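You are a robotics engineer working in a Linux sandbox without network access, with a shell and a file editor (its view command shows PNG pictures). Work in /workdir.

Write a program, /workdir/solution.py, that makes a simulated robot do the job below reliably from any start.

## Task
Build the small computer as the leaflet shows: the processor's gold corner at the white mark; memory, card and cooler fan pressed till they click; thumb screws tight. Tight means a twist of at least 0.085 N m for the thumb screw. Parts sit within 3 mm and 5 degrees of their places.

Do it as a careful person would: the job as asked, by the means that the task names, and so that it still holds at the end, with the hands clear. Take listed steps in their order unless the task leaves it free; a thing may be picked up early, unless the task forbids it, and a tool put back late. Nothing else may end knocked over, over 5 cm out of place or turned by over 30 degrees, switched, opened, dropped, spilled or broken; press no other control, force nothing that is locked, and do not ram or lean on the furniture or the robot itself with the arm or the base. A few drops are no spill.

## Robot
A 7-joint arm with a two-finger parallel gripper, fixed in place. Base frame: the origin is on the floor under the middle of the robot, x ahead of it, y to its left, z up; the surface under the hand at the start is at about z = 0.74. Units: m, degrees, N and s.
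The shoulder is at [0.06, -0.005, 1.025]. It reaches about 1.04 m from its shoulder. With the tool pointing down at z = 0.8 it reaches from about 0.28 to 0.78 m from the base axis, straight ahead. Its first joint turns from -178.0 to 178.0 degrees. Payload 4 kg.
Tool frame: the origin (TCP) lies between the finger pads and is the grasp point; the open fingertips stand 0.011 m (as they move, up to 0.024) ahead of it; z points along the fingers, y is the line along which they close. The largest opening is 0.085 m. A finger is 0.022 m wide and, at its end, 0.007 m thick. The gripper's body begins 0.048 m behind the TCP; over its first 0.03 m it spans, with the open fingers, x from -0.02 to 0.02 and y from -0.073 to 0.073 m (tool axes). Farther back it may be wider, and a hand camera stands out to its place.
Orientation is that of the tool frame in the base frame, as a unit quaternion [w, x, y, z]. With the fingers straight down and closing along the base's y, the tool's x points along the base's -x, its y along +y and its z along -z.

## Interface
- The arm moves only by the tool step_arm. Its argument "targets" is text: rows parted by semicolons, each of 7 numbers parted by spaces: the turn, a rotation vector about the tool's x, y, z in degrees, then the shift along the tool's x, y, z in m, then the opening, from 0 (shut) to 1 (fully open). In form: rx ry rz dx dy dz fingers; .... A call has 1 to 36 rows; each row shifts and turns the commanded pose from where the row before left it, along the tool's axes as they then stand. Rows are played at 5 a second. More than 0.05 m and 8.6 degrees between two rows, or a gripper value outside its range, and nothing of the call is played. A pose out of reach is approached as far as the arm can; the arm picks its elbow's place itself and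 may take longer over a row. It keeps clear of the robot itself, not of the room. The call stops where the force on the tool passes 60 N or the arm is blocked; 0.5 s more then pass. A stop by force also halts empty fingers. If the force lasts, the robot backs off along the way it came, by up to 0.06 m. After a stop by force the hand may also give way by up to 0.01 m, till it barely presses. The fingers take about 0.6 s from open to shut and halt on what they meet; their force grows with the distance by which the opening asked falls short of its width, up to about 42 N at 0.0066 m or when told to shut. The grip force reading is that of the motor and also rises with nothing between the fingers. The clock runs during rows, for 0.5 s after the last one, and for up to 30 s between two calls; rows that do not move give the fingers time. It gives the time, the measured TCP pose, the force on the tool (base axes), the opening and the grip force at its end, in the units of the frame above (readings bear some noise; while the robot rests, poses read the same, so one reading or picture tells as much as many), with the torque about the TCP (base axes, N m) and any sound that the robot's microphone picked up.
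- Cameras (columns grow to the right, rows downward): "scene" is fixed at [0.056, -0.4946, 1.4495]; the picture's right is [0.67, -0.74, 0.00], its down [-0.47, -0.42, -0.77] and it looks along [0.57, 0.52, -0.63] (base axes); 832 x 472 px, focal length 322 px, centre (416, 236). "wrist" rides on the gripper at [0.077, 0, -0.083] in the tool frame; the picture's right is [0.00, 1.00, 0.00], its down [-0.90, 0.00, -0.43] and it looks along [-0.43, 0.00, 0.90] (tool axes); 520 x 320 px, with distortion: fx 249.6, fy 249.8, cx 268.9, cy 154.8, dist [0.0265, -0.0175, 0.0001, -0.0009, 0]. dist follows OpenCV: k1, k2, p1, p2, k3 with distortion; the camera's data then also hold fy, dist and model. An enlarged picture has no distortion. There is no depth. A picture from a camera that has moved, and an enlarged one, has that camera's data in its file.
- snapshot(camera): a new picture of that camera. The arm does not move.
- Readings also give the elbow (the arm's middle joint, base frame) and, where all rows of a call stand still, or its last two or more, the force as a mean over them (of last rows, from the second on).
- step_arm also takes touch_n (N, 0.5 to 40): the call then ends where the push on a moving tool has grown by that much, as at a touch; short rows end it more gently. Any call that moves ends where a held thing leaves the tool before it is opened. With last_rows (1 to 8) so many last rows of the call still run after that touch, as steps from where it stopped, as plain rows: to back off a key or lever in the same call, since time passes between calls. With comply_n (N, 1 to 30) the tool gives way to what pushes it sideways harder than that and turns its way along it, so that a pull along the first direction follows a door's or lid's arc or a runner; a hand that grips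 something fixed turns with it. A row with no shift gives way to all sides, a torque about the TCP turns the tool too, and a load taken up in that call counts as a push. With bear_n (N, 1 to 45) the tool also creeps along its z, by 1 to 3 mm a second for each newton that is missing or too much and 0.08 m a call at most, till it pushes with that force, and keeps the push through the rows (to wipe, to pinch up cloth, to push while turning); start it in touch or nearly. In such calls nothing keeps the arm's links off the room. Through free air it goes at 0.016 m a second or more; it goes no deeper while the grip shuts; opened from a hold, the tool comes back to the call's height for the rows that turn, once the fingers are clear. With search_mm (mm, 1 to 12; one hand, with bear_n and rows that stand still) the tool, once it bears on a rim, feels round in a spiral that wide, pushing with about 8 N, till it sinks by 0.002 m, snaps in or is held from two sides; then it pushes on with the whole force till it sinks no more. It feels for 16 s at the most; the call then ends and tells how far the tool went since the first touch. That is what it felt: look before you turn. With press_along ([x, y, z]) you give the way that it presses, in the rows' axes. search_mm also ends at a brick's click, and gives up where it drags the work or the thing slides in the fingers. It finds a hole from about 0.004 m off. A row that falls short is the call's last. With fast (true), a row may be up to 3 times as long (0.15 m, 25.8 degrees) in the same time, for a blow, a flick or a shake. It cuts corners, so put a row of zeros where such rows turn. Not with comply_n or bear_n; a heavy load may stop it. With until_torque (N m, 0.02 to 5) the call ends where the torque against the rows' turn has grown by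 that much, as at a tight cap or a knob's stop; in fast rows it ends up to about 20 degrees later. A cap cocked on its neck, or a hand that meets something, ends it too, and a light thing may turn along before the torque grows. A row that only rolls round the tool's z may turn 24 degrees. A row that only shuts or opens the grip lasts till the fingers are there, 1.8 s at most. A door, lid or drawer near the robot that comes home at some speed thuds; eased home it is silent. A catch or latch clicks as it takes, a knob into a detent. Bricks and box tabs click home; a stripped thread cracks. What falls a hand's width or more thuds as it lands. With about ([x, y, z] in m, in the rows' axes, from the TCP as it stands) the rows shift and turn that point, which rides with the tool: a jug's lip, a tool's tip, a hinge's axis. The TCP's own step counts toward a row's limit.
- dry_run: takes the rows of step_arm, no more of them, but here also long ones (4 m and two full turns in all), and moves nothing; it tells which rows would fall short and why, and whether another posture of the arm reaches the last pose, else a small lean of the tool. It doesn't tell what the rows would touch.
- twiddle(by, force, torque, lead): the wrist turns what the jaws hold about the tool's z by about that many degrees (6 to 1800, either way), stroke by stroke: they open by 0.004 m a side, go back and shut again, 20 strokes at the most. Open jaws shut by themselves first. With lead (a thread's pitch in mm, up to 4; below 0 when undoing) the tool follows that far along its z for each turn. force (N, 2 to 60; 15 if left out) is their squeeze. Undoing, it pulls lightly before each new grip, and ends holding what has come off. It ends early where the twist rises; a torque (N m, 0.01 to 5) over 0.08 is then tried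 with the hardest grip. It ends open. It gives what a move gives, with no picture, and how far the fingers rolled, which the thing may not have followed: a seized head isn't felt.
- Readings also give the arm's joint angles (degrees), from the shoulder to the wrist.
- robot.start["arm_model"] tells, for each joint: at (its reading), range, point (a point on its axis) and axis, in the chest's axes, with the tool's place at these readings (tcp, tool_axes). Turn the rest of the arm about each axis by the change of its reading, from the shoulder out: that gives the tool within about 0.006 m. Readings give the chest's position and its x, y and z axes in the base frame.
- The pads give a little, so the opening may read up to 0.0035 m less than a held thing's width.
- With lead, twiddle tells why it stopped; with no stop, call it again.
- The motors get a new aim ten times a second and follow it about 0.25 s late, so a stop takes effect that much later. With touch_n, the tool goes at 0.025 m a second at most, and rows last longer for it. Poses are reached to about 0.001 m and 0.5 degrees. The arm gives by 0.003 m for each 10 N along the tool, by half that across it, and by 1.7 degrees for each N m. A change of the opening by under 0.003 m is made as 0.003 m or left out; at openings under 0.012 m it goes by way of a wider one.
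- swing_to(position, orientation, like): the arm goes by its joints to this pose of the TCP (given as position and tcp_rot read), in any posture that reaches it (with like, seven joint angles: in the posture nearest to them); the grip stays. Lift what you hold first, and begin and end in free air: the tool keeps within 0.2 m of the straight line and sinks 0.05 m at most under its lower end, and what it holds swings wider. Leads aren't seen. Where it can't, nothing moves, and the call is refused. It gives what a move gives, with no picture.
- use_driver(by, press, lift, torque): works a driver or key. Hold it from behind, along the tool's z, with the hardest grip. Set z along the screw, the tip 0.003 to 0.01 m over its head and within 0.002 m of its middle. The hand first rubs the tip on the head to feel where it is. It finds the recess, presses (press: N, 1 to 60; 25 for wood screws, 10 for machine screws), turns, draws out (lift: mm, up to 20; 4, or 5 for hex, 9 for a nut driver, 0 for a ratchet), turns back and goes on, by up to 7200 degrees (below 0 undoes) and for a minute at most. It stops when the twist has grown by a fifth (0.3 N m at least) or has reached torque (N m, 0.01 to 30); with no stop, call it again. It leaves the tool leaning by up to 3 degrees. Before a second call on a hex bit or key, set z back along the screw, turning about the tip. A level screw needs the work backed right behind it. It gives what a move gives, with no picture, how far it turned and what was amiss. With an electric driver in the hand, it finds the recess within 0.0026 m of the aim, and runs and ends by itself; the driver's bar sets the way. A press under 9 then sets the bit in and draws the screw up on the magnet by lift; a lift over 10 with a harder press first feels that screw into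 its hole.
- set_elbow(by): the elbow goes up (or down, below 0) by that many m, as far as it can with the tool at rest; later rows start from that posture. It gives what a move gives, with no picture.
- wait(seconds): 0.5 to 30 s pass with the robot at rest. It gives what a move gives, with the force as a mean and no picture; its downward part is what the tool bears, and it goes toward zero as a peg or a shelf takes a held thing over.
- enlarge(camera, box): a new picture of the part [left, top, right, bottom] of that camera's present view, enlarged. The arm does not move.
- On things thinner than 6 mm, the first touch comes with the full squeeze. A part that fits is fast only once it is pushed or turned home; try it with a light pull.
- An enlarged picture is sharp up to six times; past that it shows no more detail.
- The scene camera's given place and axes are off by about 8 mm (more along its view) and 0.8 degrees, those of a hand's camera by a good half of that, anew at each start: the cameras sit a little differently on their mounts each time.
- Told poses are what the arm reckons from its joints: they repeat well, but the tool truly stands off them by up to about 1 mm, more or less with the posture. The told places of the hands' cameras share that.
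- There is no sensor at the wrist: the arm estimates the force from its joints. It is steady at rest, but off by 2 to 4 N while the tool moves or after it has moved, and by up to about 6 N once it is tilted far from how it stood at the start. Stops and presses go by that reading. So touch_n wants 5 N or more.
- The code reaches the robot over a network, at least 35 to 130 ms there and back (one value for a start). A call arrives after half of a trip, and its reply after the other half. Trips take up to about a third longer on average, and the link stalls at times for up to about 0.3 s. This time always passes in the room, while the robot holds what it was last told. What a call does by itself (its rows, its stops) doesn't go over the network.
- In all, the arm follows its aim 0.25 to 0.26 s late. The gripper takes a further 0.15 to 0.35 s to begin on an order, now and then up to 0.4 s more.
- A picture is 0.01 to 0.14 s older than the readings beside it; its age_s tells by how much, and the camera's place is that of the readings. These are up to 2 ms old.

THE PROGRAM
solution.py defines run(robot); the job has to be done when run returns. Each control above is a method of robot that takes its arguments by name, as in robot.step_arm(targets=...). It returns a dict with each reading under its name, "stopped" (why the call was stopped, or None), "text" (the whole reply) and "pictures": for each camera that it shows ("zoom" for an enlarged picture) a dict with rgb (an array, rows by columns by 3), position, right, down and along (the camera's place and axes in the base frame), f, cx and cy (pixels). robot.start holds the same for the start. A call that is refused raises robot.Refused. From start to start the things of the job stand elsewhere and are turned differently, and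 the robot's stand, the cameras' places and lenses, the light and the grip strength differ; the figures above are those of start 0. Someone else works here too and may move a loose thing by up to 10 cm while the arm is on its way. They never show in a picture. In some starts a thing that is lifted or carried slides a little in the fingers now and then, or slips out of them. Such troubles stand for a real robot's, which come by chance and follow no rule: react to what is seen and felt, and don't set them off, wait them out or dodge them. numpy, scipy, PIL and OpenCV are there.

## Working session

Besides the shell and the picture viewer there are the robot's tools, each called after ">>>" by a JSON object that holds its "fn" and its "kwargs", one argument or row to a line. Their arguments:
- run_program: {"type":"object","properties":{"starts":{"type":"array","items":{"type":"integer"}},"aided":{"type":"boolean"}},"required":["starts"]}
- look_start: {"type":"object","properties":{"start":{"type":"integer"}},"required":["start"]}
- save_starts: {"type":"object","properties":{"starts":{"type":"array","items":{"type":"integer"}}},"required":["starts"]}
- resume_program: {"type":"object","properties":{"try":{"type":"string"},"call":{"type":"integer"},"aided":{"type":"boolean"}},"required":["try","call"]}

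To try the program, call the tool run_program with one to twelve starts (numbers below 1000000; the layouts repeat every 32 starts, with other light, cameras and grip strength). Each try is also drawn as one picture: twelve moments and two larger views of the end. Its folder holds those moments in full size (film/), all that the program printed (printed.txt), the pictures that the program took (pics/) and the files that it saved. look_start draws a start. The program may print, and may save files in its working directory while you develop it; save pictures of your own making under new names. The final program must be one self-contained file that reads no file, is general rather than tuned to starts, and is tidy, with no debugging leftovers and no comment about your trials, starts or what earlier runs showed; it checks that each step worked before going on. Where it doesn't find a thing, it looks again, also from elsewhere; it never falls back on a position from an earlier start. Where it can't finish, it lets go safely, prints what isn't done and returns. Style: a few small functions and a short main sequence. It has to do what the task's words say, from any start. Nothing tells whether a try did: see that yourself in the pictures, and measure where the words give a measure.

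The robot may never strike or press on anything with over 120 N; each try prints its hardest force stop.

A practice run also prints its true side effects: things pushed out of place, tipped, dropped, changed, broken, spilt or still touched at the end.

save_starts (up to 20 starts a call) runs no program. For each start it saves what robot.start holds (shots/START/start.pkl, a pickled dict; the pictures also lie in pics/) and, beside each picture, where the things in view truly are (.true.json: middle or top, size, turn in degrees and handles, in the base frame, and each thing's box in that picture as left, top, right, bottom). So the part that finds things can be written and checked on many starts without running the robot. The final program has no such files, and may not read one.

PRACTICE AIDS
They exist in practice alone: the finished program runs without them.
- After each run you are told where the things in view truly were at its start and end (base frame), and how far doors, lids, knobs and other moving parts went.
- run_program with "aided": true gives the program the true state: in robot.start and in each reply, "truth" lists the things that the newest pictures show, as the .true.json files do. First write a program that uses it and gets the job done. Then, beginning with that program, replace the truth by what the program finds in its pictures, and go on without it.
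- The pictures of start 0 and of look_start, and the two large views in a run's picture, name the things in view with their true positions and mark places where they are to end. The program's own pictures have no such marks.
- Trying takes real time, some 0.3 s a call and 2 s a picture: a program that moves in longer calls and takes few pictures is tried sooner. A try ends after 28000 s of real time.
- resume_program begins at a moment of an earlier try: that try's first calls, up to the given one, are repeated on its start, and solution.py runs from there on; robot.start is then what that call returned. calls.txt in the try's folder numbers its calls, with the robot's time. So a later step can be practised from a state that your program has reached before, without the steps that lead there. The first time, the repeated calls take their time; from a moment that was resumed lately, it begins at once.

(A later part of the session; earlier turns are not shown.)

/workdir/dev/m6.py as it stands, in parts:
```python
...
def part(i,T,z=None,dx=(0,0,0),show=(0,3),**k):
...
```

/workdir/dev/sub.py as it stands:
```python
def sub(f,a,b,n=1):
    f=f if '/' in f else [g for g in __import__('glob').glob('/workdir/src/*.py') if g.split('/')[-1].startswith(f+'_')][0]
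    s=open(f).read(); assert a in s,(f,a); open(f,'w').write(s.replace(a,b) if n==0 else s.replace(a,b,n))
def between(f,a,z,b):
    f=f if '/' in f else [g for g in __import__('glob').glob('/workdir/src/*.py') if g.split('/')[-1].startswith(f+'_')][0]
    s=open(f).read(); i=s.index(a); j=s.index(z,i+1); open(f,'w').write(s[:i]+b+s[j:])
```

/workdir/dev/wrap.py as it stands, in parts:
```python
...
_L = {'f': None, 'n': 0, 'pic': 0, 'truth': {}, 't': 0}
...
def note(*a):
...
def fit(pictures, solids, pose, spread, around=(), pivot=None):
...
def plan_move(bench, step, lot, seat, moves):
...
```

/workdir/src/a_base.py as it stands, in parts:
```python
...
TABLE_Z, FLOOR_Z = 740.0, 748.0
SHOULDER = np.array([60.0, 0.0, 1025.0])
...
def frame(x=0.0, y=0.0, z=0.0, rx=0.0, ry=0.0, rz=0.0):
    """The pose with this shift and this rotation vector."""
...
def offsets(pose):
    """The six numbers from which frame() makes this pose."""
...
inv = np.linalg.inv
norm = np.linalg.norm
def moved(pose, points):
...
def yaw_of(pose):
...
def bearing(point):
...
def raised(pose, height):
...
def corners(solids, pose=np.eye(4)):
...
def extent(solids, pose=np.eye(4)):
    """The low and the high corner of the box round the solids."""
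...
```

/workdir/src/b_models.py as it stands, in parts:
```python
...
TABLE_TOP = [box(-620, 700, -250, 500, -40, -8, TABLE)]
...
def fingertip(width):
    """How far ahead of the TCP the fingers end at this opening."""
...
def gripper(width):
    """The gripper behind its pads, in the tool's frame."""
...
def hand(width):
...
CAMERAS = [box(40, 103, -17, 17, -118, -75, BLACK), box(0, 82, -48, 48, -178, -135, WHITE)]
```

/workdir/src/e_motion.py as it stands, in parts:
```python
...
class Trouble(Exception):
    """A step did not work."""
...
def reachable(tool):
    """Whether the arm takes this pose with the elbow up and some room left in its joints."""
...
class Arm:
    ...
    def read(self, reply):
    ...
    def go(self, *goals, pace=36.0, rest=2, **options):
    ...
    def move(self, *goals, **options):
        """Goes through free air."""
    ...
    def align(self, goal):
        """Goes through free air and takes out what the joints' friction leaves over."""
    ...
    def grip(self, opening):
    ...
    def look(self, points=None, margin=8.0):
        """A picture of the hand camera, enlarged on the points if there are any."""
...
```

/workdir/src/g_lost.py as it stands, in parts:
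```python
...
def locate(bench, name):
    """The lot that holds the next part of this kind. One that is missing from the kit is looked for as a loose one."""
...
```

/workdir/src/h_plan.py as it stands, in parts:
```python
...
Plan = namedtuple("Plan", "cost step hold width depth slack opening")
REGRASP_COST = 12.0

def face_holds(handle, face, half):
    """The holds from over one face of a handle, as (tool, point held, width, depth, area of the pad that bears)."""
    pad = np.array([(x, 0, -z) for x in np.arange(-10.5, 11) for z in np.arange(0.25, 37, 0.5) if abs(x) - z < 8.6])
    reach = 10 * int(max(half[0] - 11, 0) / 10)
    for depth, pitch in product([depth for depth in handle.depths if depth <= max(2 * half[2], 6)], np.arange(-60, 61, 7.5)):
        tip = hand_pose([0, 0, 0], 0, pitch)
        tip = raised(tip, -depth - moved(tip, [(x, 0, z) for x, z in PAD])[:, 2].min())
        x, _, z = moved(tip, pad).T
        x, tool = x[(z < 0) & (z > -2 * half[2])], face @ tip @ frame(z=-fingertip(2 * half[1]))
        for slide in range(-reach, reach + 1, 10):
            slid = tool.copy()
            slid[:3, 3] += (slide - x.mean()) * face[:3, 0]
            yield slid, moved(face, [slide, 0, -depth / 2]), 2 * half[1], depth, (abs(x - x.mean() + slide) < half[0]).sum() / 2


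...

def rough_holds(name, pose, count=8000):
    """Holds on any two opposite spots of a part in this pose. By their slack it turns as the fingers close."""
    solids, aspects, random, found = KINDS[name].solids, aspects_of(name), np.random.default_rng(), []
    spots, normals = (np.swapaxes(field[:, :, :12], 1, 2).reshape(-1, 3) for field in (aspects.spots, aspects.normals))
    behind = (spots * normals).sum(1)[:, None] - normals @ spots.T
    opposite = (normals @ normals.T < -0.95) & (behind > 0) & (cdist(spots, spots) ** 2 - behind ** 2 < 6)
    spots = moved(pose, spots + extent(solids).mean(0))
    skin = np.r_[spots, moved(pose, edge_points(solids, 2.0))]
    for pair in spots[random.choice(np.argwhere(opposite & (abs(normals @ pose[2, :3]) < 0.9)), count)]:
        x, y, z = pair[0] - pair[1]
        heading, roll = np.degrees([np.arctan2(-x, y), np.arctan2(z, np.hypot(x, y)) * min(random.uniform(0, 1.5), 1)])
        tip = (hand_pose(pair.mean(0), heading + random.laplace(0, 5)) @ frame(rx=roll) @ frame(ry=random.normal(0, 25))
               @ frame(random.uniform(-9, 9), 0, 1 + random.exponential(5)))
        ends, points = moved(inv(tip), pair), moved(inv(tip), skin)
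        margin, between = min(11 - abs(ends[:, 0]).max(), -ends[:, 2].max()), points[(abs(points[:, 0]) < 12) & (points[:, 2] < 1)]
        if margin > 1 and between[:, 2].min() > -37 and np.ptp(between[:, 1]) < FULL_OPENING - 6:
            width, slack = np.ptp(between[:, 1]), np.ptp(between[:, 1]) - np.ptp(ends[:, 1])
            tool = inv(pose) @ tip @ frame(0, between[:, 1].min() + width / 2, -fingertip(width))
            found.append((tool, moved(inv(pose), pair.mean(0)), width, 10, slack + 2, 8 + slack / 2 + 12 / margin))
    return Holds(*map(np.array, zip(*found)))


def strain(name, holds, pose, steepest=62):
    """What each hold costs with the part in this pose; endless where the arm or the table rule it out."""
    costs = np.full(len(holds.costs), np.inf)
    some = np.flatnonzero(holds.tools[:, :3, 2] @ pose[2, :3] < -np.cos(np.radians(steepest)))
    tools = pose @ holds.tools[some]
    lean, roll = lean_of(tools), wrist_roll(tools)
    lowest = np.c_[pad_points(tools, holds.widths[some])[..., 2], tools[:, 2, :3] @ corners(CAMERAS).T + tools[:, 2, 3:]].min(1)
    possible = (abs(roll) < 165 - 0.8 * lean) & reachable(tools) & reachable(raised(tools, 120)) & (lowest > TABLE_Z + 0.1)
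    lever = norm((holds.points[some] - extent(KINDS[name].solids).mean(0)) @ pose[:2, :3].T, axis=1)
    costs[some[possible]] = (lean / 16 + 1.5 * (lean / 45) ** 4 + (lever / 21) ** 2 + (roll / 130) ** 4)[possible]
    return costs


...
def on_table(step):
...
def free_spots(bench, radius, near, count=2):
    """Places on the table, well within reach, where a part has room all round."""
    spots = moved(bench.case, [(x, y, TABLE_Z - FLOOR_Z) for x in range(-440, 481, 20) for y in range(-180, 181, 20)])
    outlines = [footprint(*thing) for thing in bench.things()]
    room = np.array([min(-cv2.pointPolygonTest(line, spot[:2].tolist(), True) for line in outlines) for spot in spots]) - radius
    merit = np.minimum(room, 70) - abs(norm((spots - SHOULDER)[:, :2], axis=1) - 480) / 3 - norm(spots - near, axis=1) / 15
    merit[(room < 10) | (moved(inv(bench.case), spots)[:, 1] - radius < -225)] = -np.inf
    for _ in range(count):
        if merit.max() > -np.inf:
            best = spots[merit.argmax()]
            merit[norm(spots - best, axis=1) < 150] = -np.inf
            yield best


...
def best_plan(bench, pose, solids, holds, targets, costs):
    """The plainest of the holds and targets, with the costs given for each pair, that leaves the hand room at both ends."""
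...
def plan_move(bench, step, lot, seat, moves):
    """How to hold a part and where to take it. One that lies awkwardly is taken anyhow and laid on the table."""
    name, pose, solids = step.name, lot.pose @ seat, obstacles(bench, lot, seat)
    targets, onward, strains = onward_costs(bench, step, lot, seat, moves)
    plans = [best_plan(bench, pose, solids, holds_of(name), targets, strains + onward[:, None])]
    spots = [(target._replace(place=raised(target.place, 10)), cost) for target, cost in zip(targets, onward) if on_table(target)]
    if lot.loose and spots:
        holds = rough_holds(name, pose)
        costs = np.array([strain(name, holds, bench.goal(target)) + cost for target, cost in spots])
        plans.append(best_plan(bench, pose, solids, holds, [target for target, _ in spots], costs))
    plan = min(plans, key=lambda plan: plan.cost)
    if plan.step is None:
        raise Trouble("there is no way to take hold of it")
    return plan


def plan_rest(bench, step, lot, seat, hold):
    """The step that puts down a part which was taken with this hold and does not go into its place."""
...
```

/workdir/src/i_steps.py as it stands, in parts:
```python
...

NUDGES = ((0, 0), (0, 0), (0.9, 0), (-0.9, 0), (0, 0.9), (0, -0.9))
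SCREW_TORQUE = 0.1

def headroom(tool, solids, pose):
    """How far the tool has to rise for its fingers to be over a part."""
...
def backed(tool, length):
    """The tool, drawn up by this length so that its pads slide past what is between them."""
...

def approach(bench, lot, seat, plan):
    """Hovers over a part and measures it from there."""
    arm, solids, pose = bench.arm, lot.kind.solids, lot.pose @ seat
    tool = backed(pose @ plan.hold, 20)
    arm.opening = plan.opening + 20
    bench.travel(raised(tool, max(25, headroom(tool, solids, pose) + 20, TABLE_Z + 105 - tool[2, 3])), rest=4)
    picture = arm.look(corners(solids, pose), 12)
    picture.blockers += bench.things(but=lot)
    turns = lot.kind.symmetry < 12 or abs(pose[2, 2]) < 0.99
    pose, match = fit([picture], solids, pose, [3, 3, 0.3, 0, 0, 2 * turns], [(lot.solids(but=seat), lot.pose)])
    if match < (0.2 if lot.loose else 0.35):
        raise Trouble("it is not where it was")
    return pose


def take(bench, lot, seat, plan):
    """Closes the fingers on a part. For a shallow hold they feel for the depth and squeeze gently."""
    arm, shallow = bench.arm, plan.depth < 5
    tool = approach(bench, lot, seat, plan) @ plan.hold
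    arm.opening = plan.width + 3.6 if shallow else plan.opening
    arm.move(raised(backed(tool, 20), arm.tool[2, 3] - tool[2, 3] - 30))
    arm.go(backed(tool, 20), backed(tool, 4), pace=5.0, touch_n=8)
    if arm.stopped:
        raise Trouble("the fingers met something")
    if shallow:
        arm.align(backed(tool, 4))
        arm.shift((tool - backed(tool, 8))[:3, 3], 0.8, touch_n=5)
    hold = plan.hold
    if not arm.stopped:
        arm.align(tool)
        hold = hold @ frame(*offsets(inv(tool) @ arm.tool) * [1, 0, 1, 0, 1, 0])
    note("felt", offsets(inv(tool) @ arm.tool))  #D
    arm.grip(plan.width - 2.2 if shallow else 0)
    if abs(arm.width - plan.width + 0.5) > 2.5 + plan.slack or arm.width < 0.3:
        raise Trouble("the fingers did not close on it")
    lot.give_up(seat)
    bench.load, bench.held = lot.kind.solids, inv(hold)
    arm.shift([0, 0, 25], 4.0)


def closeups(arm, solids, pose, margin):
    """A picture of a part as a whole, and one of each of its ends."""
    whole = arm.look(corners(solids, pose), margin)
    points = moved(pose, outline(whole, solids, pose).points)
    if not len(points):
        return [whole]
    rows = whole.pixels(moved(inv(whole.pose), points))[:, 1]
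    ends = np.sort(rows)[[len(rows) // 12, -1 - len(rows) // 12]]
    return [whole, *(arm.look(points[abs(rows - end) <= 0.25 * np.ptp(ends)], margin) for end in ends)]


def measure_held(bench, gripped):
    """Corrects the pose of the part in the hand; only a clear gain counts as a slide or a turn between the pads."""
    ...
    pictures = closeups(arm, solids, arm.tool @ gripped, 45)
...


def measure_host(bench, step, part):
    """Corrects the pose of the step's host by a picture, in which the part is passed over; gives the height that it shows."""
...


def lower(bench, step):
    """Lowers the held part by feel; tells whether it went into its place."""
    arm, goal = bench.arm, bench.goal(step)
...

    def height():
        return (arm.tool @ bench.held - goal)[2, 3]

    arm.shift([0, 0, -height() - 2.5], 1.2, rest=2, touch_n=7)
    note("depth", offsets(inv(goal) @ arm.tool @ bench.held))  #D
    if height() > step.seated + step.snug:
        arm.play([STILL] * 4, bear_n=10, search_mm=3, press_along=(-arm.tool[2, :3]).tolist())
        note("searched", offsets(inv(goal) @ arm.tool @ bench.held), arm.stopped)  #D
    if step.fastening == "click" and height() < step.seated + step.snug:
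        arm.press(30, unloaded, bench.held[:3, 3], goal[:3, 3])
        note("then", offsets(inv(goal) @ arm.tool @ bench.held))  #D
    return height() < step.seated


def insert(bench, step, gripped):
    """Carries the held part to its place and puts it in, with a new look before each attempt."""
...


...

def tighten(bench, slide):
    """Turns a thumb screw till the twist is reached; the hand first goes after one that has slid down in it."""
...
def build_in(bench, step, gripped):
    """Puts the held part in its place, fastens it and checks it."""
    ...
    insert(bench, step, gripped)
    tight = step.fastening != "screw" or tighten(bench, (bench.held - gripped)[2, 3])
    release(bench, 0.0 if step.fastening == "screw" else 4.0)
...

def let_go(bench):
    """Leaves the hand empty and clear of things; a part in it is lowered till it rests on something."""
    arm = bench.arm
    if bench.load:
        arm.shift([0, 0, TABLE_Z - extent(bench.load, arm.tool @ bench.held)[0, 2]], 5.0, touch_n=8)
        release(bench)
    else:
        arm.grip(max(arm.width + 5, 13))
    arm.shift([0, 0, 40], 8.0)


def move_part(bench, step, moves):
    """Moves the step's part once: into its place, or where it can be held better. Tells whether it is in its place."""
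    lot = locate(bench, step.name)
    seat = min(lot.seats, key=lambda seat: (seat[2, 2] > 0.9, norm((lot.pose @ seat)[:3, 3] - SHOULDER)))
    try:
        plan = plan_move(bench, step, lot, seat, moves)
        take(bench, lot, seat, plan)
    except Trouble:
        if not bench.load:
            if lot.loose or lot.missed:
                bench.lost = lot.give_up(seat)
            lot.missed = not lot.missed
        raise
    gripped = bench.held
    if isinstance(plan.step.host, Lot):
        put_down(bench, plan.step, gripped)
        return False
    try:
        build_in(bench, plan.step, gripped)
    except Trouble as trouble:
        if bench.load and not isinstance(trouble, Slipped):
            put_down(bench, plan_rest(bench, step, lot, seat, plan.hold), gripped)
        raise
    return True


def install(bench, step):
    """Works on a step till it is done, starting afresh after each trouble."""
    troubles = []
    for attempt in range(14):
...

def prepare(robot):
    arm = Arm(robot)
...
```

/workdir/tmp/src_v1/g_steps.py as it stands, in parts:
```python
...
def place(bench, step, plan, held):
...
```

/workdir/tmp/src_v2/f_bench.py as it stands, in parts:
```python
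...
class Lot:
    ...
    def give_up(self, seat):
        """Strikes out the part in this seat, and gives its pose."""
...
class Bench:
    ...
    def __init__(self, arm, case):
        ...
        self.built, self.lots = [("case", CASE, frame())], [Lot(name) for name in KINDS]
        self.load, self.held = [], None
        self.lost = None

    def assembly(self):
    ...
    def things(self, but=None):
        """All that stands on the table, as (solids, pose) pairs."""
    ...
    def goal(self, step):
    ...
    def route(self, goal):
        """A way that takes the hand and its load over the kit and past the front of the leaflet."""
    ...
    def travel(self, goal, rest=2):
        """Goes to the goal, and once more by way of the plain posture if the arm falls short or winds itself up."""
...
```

```bash
cd /workdir && python - <<'E'
exec(open('/workdir/dev/sub.py').read())
sub('h','reach = 10 * int(max(half[0] - 11, 0) / 10)','reach = 10 * int(max(half[0] - 8, 0) / 10)')
sub('h','''    possible = (abs(roll) < 165 - 0.8 * lean) & reachable(tools) & reachable(raised(tools, 120)) & (lowest > TABLE_Z + 0.1)
''','''    possible = (abs(roll) < 165 - 0.8 * lean) & (lowest > TABLE_Z + 0.1)
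    possible &= reachable(tools) & reachable(raised(tools @ frame(z=-RUN_IN), 90))
''')
sub('h','REGRASP_COST = 12.0','REGRASP_COST, RUN_IN = 12.0, 25.0')
sub('h','def rough_holds(name, pose, count=8000):','def rough_holds(name, pose, count):')
sub('h','frame(ry=random.normal(0, 25))','frame(ry=random.normal(0, 30))')
sub('h','slack + 2, 8 + slack / 2 + 12 / margin)','slack + 0.1, 8 + slack + 16 / margin)')
sub('h','''    if lot.loose and spots:
        holds = rough_holds(name, pose)
        costs = np.array([strain(name, holds, bench.goal(target)) + cost for target, cost in spots])
        plans.append(best_plan(bench, pose, solids, holds, [target for target, _ in spots], costs))
''','''    for count in (8000, 60000) if lot.loose and spots else ():
        holds = rough_holds(name, pose, count)
        costs = np.array([strain(name, holds, bench.goal(target)) + cost for target, cost in spots])
        plans.append(best_plan(bench, pose, solids, holds, [target for target, _ in spots], costs))
        if any(plan.step for plan in plans):
            break
''')
sub('h','''    merit = np.minimum(room, 70) - abs(norm((spots - SHOULDER)[:, :2], axis=1) - 480) / 3 - norm(spots - near, axis=1) / 15
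    merit[(room < 10) | (moved(inv(bench.case), spots)[:, 1] - radius < -225)] = -np.inf
''','''    inside = moved(inv(bench.case), spots)[:, 1] - extent(TABLE_TOP)[0, 1] - radius
    merit = np.minimum(room, 70) + np.minimum(inside, 80) / 2
    merit -= abs(norm((spots - SHOULDER)[:, :2], axis=1) - 480) / 3 + norm(spots - near, axis=1) / 15
    merit[(room < 10) | (inside < 25)] = -np.inf
''')
sub('f','''        self.load, self.held = [], None
        self.lost = None
''','''        self.load, self.gripped, self.held, self.doubtful = [], None, None, False
        self.lost = None
''')
s=open('src/i_steps.py').read()
s=s.replace(', gripped)',')').replace('    gripped = bench.held\n','').replace('(bench.held - gripped)','(bench.held - bench.gripped)')
open('src/i_steps.py','w').write(s)
sub('i','NUDGES = ((0, 0), (0, 0), (0.9, 0), (-0.9, 0), (0, 0.9), (0, -0.9))\n','')
between('i','def approach(','def closeups(','''def approach(bench, lot, seat, plan):
    """Hovers over a part and measures it from there."""
    arm, solids, pose = bench.arm, lot.kind.solids, lot.pose @ seat
    tool = pose @ plan.hold @ frame(z=-RUN_IN)
    tool = backed(tool, max(headroom(tool, solids, pose) + 5, 0))
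    arm.opening = plan.opening + 20
    bench.travel(raised(tool, max(20, TABLE_Z + 105 - tool[2, 3])), rest=4)
    picture = arm.look(corners(solids, pose), 12)
    picture.blockers += bench.things(but=lot)
    shift, turn = 1.5 if lot.loose else 3, 2 * (lot.name != "thumb screw" or abs(pose[2, 2]) < 0.99)
    seen, match = fit([picture], solids, pose, [shift, shift, 0.3, 0, 0, turn], [(lot.solids(but=seat), lot.pose)])
    if match < (0.2 if lot.loose else 0.35):
        raise Trouble("it is not where it was")
    arm.opening = min(plan.opening, plan.width + 3.6) if plan.depth < 5 else plan.opening
    arm.move(raised(seen @ inv(pose) @ tool, 10))
    return seen, seen @ inv(pose) @ tool


def take(bench, lot, seat, plan):
    """Closes the fingers on a part. For a shallow hold they feel for the depth; that and a rough one are squeezed gently."""
    arm, shallow, hold = bench.arm, plan.depth < 5, plan.hold
    pose, above = approach(bench, lot, seat, plan)
    tool = pose @ hold
    arm.go(above, backed(tool @ frame(z=4 - RUN_IN), 4), backed(tool, 4) if shallow else tool @ frame(z=-4), pace=5.0, touch_n=8)
    if arm.stopped:
        raise Trouble("the fingers met something")
    if shallow:
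        arm.align(backed(tool, 4))
        arm.shift((tool - backed(tool, 8))[:3, 3], 0.8, touch_n=5)
    if not arm.stopped:
        arm.align(tool)
        hold = hold @ frame(*offsets(inv(tool) @ arm.tool) * [1, 0, 1, 0, 1, 0])
    note("felt", offsets(inv(tool) @ arm.tool))  #D
    arm.grip(max(plan.width - plan.slack - 2.2, 0) if shallow or plan.slack else 0)
    if not -3 - plan.slack < arm.width - plan.width < 2 or arm.width < 0.3:
        raise Trouble("the fingers did not close on it")
    lot.give_up(seat)
    bench.load, bench.gripped, bench.held, bench.doubtful = lot.kind.solids, inv(hold), inv(hold), lot.loose
    width = arm.width
    arm.shift([0, 0, 25], 4.0)
    if arm.width < width - 2.5 - plan.slack:
        set_down(bench, 28)
        raise Trouble("it has turned in the fingers")


''')
between('i','def measure_held(','def measure_host(','''def measure_held(bench):
    """Corrects the pose of the part in the hand. After a sure grip only a clear gain counts as a slide or a turn."""
    arm, solids, around = bench.arm, bench.load, bench.things()[:-1]
    held = bench.held if bench.doubtful else bench.gripped
    pictures = closeups(arm, solids, arm.tool @ held, 45)
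    pose, pivot = arm.tool @ held, frame(*moved(arm.tool, [0, 0, fingertip(arm.width) - 6]), rz=yaw_of(arm.tool @ frame(rz=90)) + 90)
    best, match = fit(pictures, solids, pose, [1.2, 0.6, 0, 0.3, 0, 0.3], around, pivot)
    wider = (((0, [3, 0.6, 2, 1, 4, 1], 0.02), (-1, [6, 0.6, 6, 1.5, 10, 2], 0.04)) if bench.doubtful else
             ((-3, [1.2, 0.6, 5, 0.3, 0, 0.3], 0.1), (-3, [3, 0.6, 5, 0.3, 5, 0.3], 0.17)))
    for slide, spread, gain in wider:
        other, better = fit(pictures, solids, raised(pose, slide), spread, around, pivot)
        if better > match + gain and (bench.doubtful or np.abs(offsets(inv(best) @ other)).max() > 1.5):
            best, match = other, better
    note("held", offsets(inv(pivot) @ best @ inv(pose) @ pivot), match)  #D
    if match < 0.2:
        raise Trouble("it does not sit in the hand as it should")
    bench.held = inv(arm.tool) @ best


''')
sub('i','def lower(bench, step):\n    """Lowers the held part by feel; tells whether it went into its place."""','def lower(bench, step, feel_round):\n    """Lowers the held part by feel; tells whether it went into its place."""')
sub('i','    if height() > step.seated + step.snug:\n','    if feel_round and height() > step.seated + step.snug:\n')
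sub('i','''        note("searched", offsets(inv(goal) @ arm.tool @ bench.held), arm.stopped)  #D
''','''        note("searched", offsets(inv(goal) @ arm.tool @ bench.held), arm.stopped)  #D
        if isinstance(step.host, Lot):
            measure_held(bench)
''')
sub('i','''        return (arm.tool @ bench.held - goal)[2, 3]

''','''        return (extent(bench.load, arm.tool @ bench.held) - extent(bench.load, goal)).mean(0)[2]

''')
between('i','def insert(','def tighten(','''def insert(bench, step):
    """Carries the held part to its place and puts it in, with a new look and a little farther off at each attempt."""
    arm, plain_attempts = bench.arm, 5 if isinstance(step.host, Lot) else 0
    bench.travel(raised(bench.goal(step) @ inv(bench.held), step.entry + 20), rest=4)
    for attempt in range(-plain_attempts, 7):
        measure_held(bench)
        measure_host(bench, step, arm.tool @ bench.held)
        count = attempt + plain_attempts if attempt < 0 else max(attempt - 1, 0)
        nudge = moved(frame(rz=137.5 * count), [0.5 * np.sqrt(count), 0, step.entry + 3])
        arm.align(frame(*nudge) @ bench.goal(step) @ inv(bench.held))
        if lower(bench, step, attempt >= 0):
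            return
        arm.shift([0, 0, 8], 4.0)
        arm.move(raised(bench.goal(step) @ inv(bench.held), step.entry + 20), pace=5.0, rest=4)
    raise Trouble("it does not go into its place")


def release(bench, spare):
    """Opens the fingers a little and draws clear of the part, which counts as lost till it is noted somewhere."""
    arm, solids = bench.arm, bench.load
    bench.lost, bench.load = arm.tool @ bench.held, []
    arm.grip(max(arm.width + spare + 0.5, 13))
    tool = arm.tool @ frame(z=-RUN_IN)
    arm.go(tool, raised(tool, max(headroom(tool, solids, bench.lost) + 6, 0)), pace=5.0, rest=1)


def set_down(bench, depth):
    """Lowers the held part, by this depth at most, till it rests on something, and lets go of it."""
    arm = bench.arm
    depth = min(depth, extent(CAMERAS + gripper(arm.width), arm.tool)[0, 2] - TABLE_Z)
    arm.shift([0, 0, -depth], 2.5, touch_n=7)
    release(bench, 8.0)


def put_down(bench, step):
    """Sets the held part down, to look at it and take it again from there."""
    if on_table(step):
        bench.travel(raised(bench.goal(step) @ inv(bench.held), 20), rest=4)
        set_down(bench, 45)
    else:
        insert(bench, step)
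        release(bench, 8.0)


''')
between('i','def let_go(','def prepare(','''def let_go(bench):
    """Leaves the hand empty and clear of things; a part in it is set down as it hangs, if possible on a free spot."""
    arm = bench.arm
    if bench.load:
        low, high = extent(bench.load, arm.tool @ bench.held)
        middle = np.r_[(low + high)[:2] / 2, low[2] - 50]
        for spot in free_spots(bench, norm(high - low) / 2, middle, 1):
            arm.go(*bench.route(frame(*spot, rz=bearing(spot) - bearing(middle)) @ frame(*-middle) @ arm.tool))
        set_down(bench, 200)
    else:
        arm.grip(max(arm.width + 5, 13))
        arm.shift(-RUN_IN * arm.tool[:3, 2], 5.0)
    arm.shift([0, 0, 30], 8.0)


def move_part(bench, step, moves):
    """Moves the step's part once: into its place, or where it can be held better. Tells whether it is in its place."""
    lot = locate(bench, step.name)
    seat = min(lot.seats, key=lambda seat: norm((lot.pose @ seat)[:3, 3] - SHOULDER))
    try:
        plan = plan_move(bench, step, lot, seat, moves)
        take(bench, lot, seat, plan)
    except Trouble:
        if not bench.load and bench.lost is None:
            if lot.loose or lot.missed:
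                bench.lost = lot.give_up(seat)
            lot.missed = not lot.missed
        raise
    if isinstance(plan.step.host, Lot):
        put_down(bench, plan.step)
        return False
    try:
        build_in(bench, plan.step)
    except Trouble as trouble:
        if bench.load and not isinstance(trouble, Slipped):
            put_down(bench, plan_rest(bench, step, lot, seat, plan.hold))
        raise
    return True


def install(bench, step):
    """Works on a step till it is done, starting afresh after each trouble."""
    troubles, moves, clear = [], 0, True
    while len(troubles) < 10 and moves < 14:
        try:
            if not clear:
                let_go(bench)
            if move_part(bench, step, moves):
                return
            moves, clear = moves + 1, True
        except Trouble as trouble:
            note("TROUBLE", repr(trouble), "call", _L["n"])  #D
            troubles.append(trouble)
            clear = False
            if bench.load and isinstance(trouble, Slipped):
                bench.lost, bench.load = bench.arm.tool @ bench.held, []
    let_go(bench)
    raise Trouble("no hold leads to its place" if clear else troubles[-1])


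''')
sub('dev/e8.py',', gripped)',')',0)
E
sleep 420; cat tmp/ev2.txt | cut -c1-420
```

```text
46 drive err 92.1 m 0.26 sc 0.63 | e [ 47.  22.  92.  99.  87.  85.  94.  88.  37. 104.] miss [  43.  353.    0.  165.  739.  936. 1140.  773.  961. 1072.] m [0.29 0.24 0.26 0.26 0.24 0.25 0.33 0.24 0.34 0.28]
77 proces err 1.6 m 0.47 sc 1.53 | e [ 2.  4. 25. 33. 25. 33. 23. 23. 25. 23.] miss [  0.   8. 101.  93. 117.  78. 148. 116. 134. 150.] m [0.36 0.32 0.22 0.26 0.27 0.31 0.17 0.22 0.25 0.22]
82 memory err 14.5 m 0.35 sc 1.21 | e [11. 14. 90. 24.] miss [ 21.   0. 264. 534.] m [0.4  0.31 0.37 0.37]
ok<1.5 78 ok<3 79 of 81 t 5.9 min sc [0.84 0.89 0.9  0.94 0.94 0.96 0.98 0.98] min m [0.36 0.47 0.47 0.48 0.51 0.52 0.53 0.54]
share [(28, 'pow', np.float64(0.11), np.float64(0.75)), (14, 'pow', np.float64(0.13), np.float64(0.8)), (69, 'pow', np.float64(0.14), np.float64(0.84)), (41, 'pow', np.float64(0.15), np.float64(0.88)), (86, 'cas', np.float64(0.15), np.float64(0.76)), (55, 'pow', np.float64(0.18), np.float64(0.84)), (83, 'pow', np.float64(0.18), np.float64(0.82)), (17, 'cas', np.float64(0.19), np.float64(0.91)), (72, 'cas', np.float64
```

```bash
cd /workdir && sleep 200; sed -e 's/np.float64//g' -e "s/[(',]//g" tmp/ev2.txt | tail -1 | cut -c1-400; cat tmp/ev3.txt | cut -c1-1900
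```

```text
share [28 pow 0.11) 0.75)) 14 pow 0.13) 0.8)) 69 pow 0.14) 0.84)) 41 pow 0.15) 0.88)) 86 cas 0.15) 0.76)) 55 pow 0.18) 0.84)) 83 pow 0.18) 0.82)) 17 cas 0.19) 0.91)) 72 cas 0.19) 0.72)) 44 cas 0.19) 0.81)) 30 cas 0.22) 0.76)) 58 cas 0.23) 0.88)) 15 cag 0.29) 0.83)) 42 cag 0.3) 0.62))]
```

```bash
cd /workdir && for i in $(seq 50); do [ -s tmp/ev3.txt ] && break; sleep 10; done; cat tmp/ev3.txt | sed 's/0\././g' | cut -c1-1900
```

```text
0 memo sc .65 m .56 sh -.15 d 6 | 2 driv sc .32 m .60 sh -.79 d 272 | 4 card sc .56 m .47 sh -.33 d 89 | 6 thum sc .18 m .45 sh -.06 d 9 | 8 proc sc .88 m .54 sh -.58 d 118 | 10 cool sc .51 m .29 sh -.19 d 128 | 12 memo sc .85 m .52 sh -.18 d 13 | 15 cage sc .26 m .42 sh -.28 d 176 | 17 case sc .27 m .68 sh -.07 d 2 | 20 thum sc .03 m .25 sh -.65 d 242 | 22 proc sc .66 m .45 sh -.08 d 4 | 24 cool sc .34 m .44 sh -.24 d 46 | 26 memo sc .85 m .66 sh .00 d 2 | 29 cage sc .83 m .64 sh -.03 d 0 | 31 driv sc .22 m .33 sh -.18 d 221 | 33 thum sc .15 m .37 sh -.29 d 26 | 35 proc sc .69 m .59 sh -.47 d 178 | 37 cool sc .39 m .51 sh -.52 d 104 | 39 memo sc .76 m .66 sh -.19 d 19 | 42 cage sc .64 m .62 sh -.03 d 0 | 44 case sc .34 m .67 sh -.06 d 2 | 46 driv sc .50 m .34 sh .11 d 23 | 48 thum sc .11 m .67 sh -.87 d 23 | 50 heat sc .92 m .90 sh -.05 d 0 | 52 card sc .68 m .49 sh .04 d 180 | 55 powe sc .23 m .53 sh -.07 d 244 | 57 thum sc .13 m .41 sh .08 d 68 | 59 driv sc .61 m .49 sh .07 d 95 | 62 thum sc .18 m .85 sh .01 d 28 | 64 heat sc .96 m .75 sh -.07 d 2 | 66 card sc .63 m .49 sh -.27 d 181 | 68 memo sc .60 m .39 sh -.55 d 121 | 70 cage sc 1.05 m .64 sh -.01 d 33 | 73 driv sc .40 m .44 sh -.34 d 99 | 75 thum sc .23 m .43 sh -.02 d 8 | 77 proc sc 1.17 m .48 sh -.05 d 1 | 79 cool sc .51 m .54 sh -.45 d 51 | 81 memo sc .84 m .63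 sh -.16 d 6 | 83 powe sc .16 m .62 sh -.26 d 262 | 86 case sc .24 m .35 sh -.29 d 175 | 88 driv sc .43 m .37 sh -.31 d 83
```

```bash
cd /workdir && wc -l src/*.py
```

```text
  118 src/a_base.py
  189 src/b_models.py
  202 src/c_vision.py
   95 src/d_detect.py
  187 src/e_motion.py
  190 src/f_bench.py
  282 src/g_lost.py
  208 src/h_plan.py
  320 src/i_steps.py
 1791 total
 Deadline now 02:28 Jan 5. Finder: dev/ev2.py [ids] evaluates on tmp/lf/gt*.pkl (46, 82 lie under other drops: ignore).
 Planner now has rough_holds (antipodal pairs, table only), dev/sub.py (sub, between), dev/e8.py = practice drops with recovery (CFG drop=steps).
```

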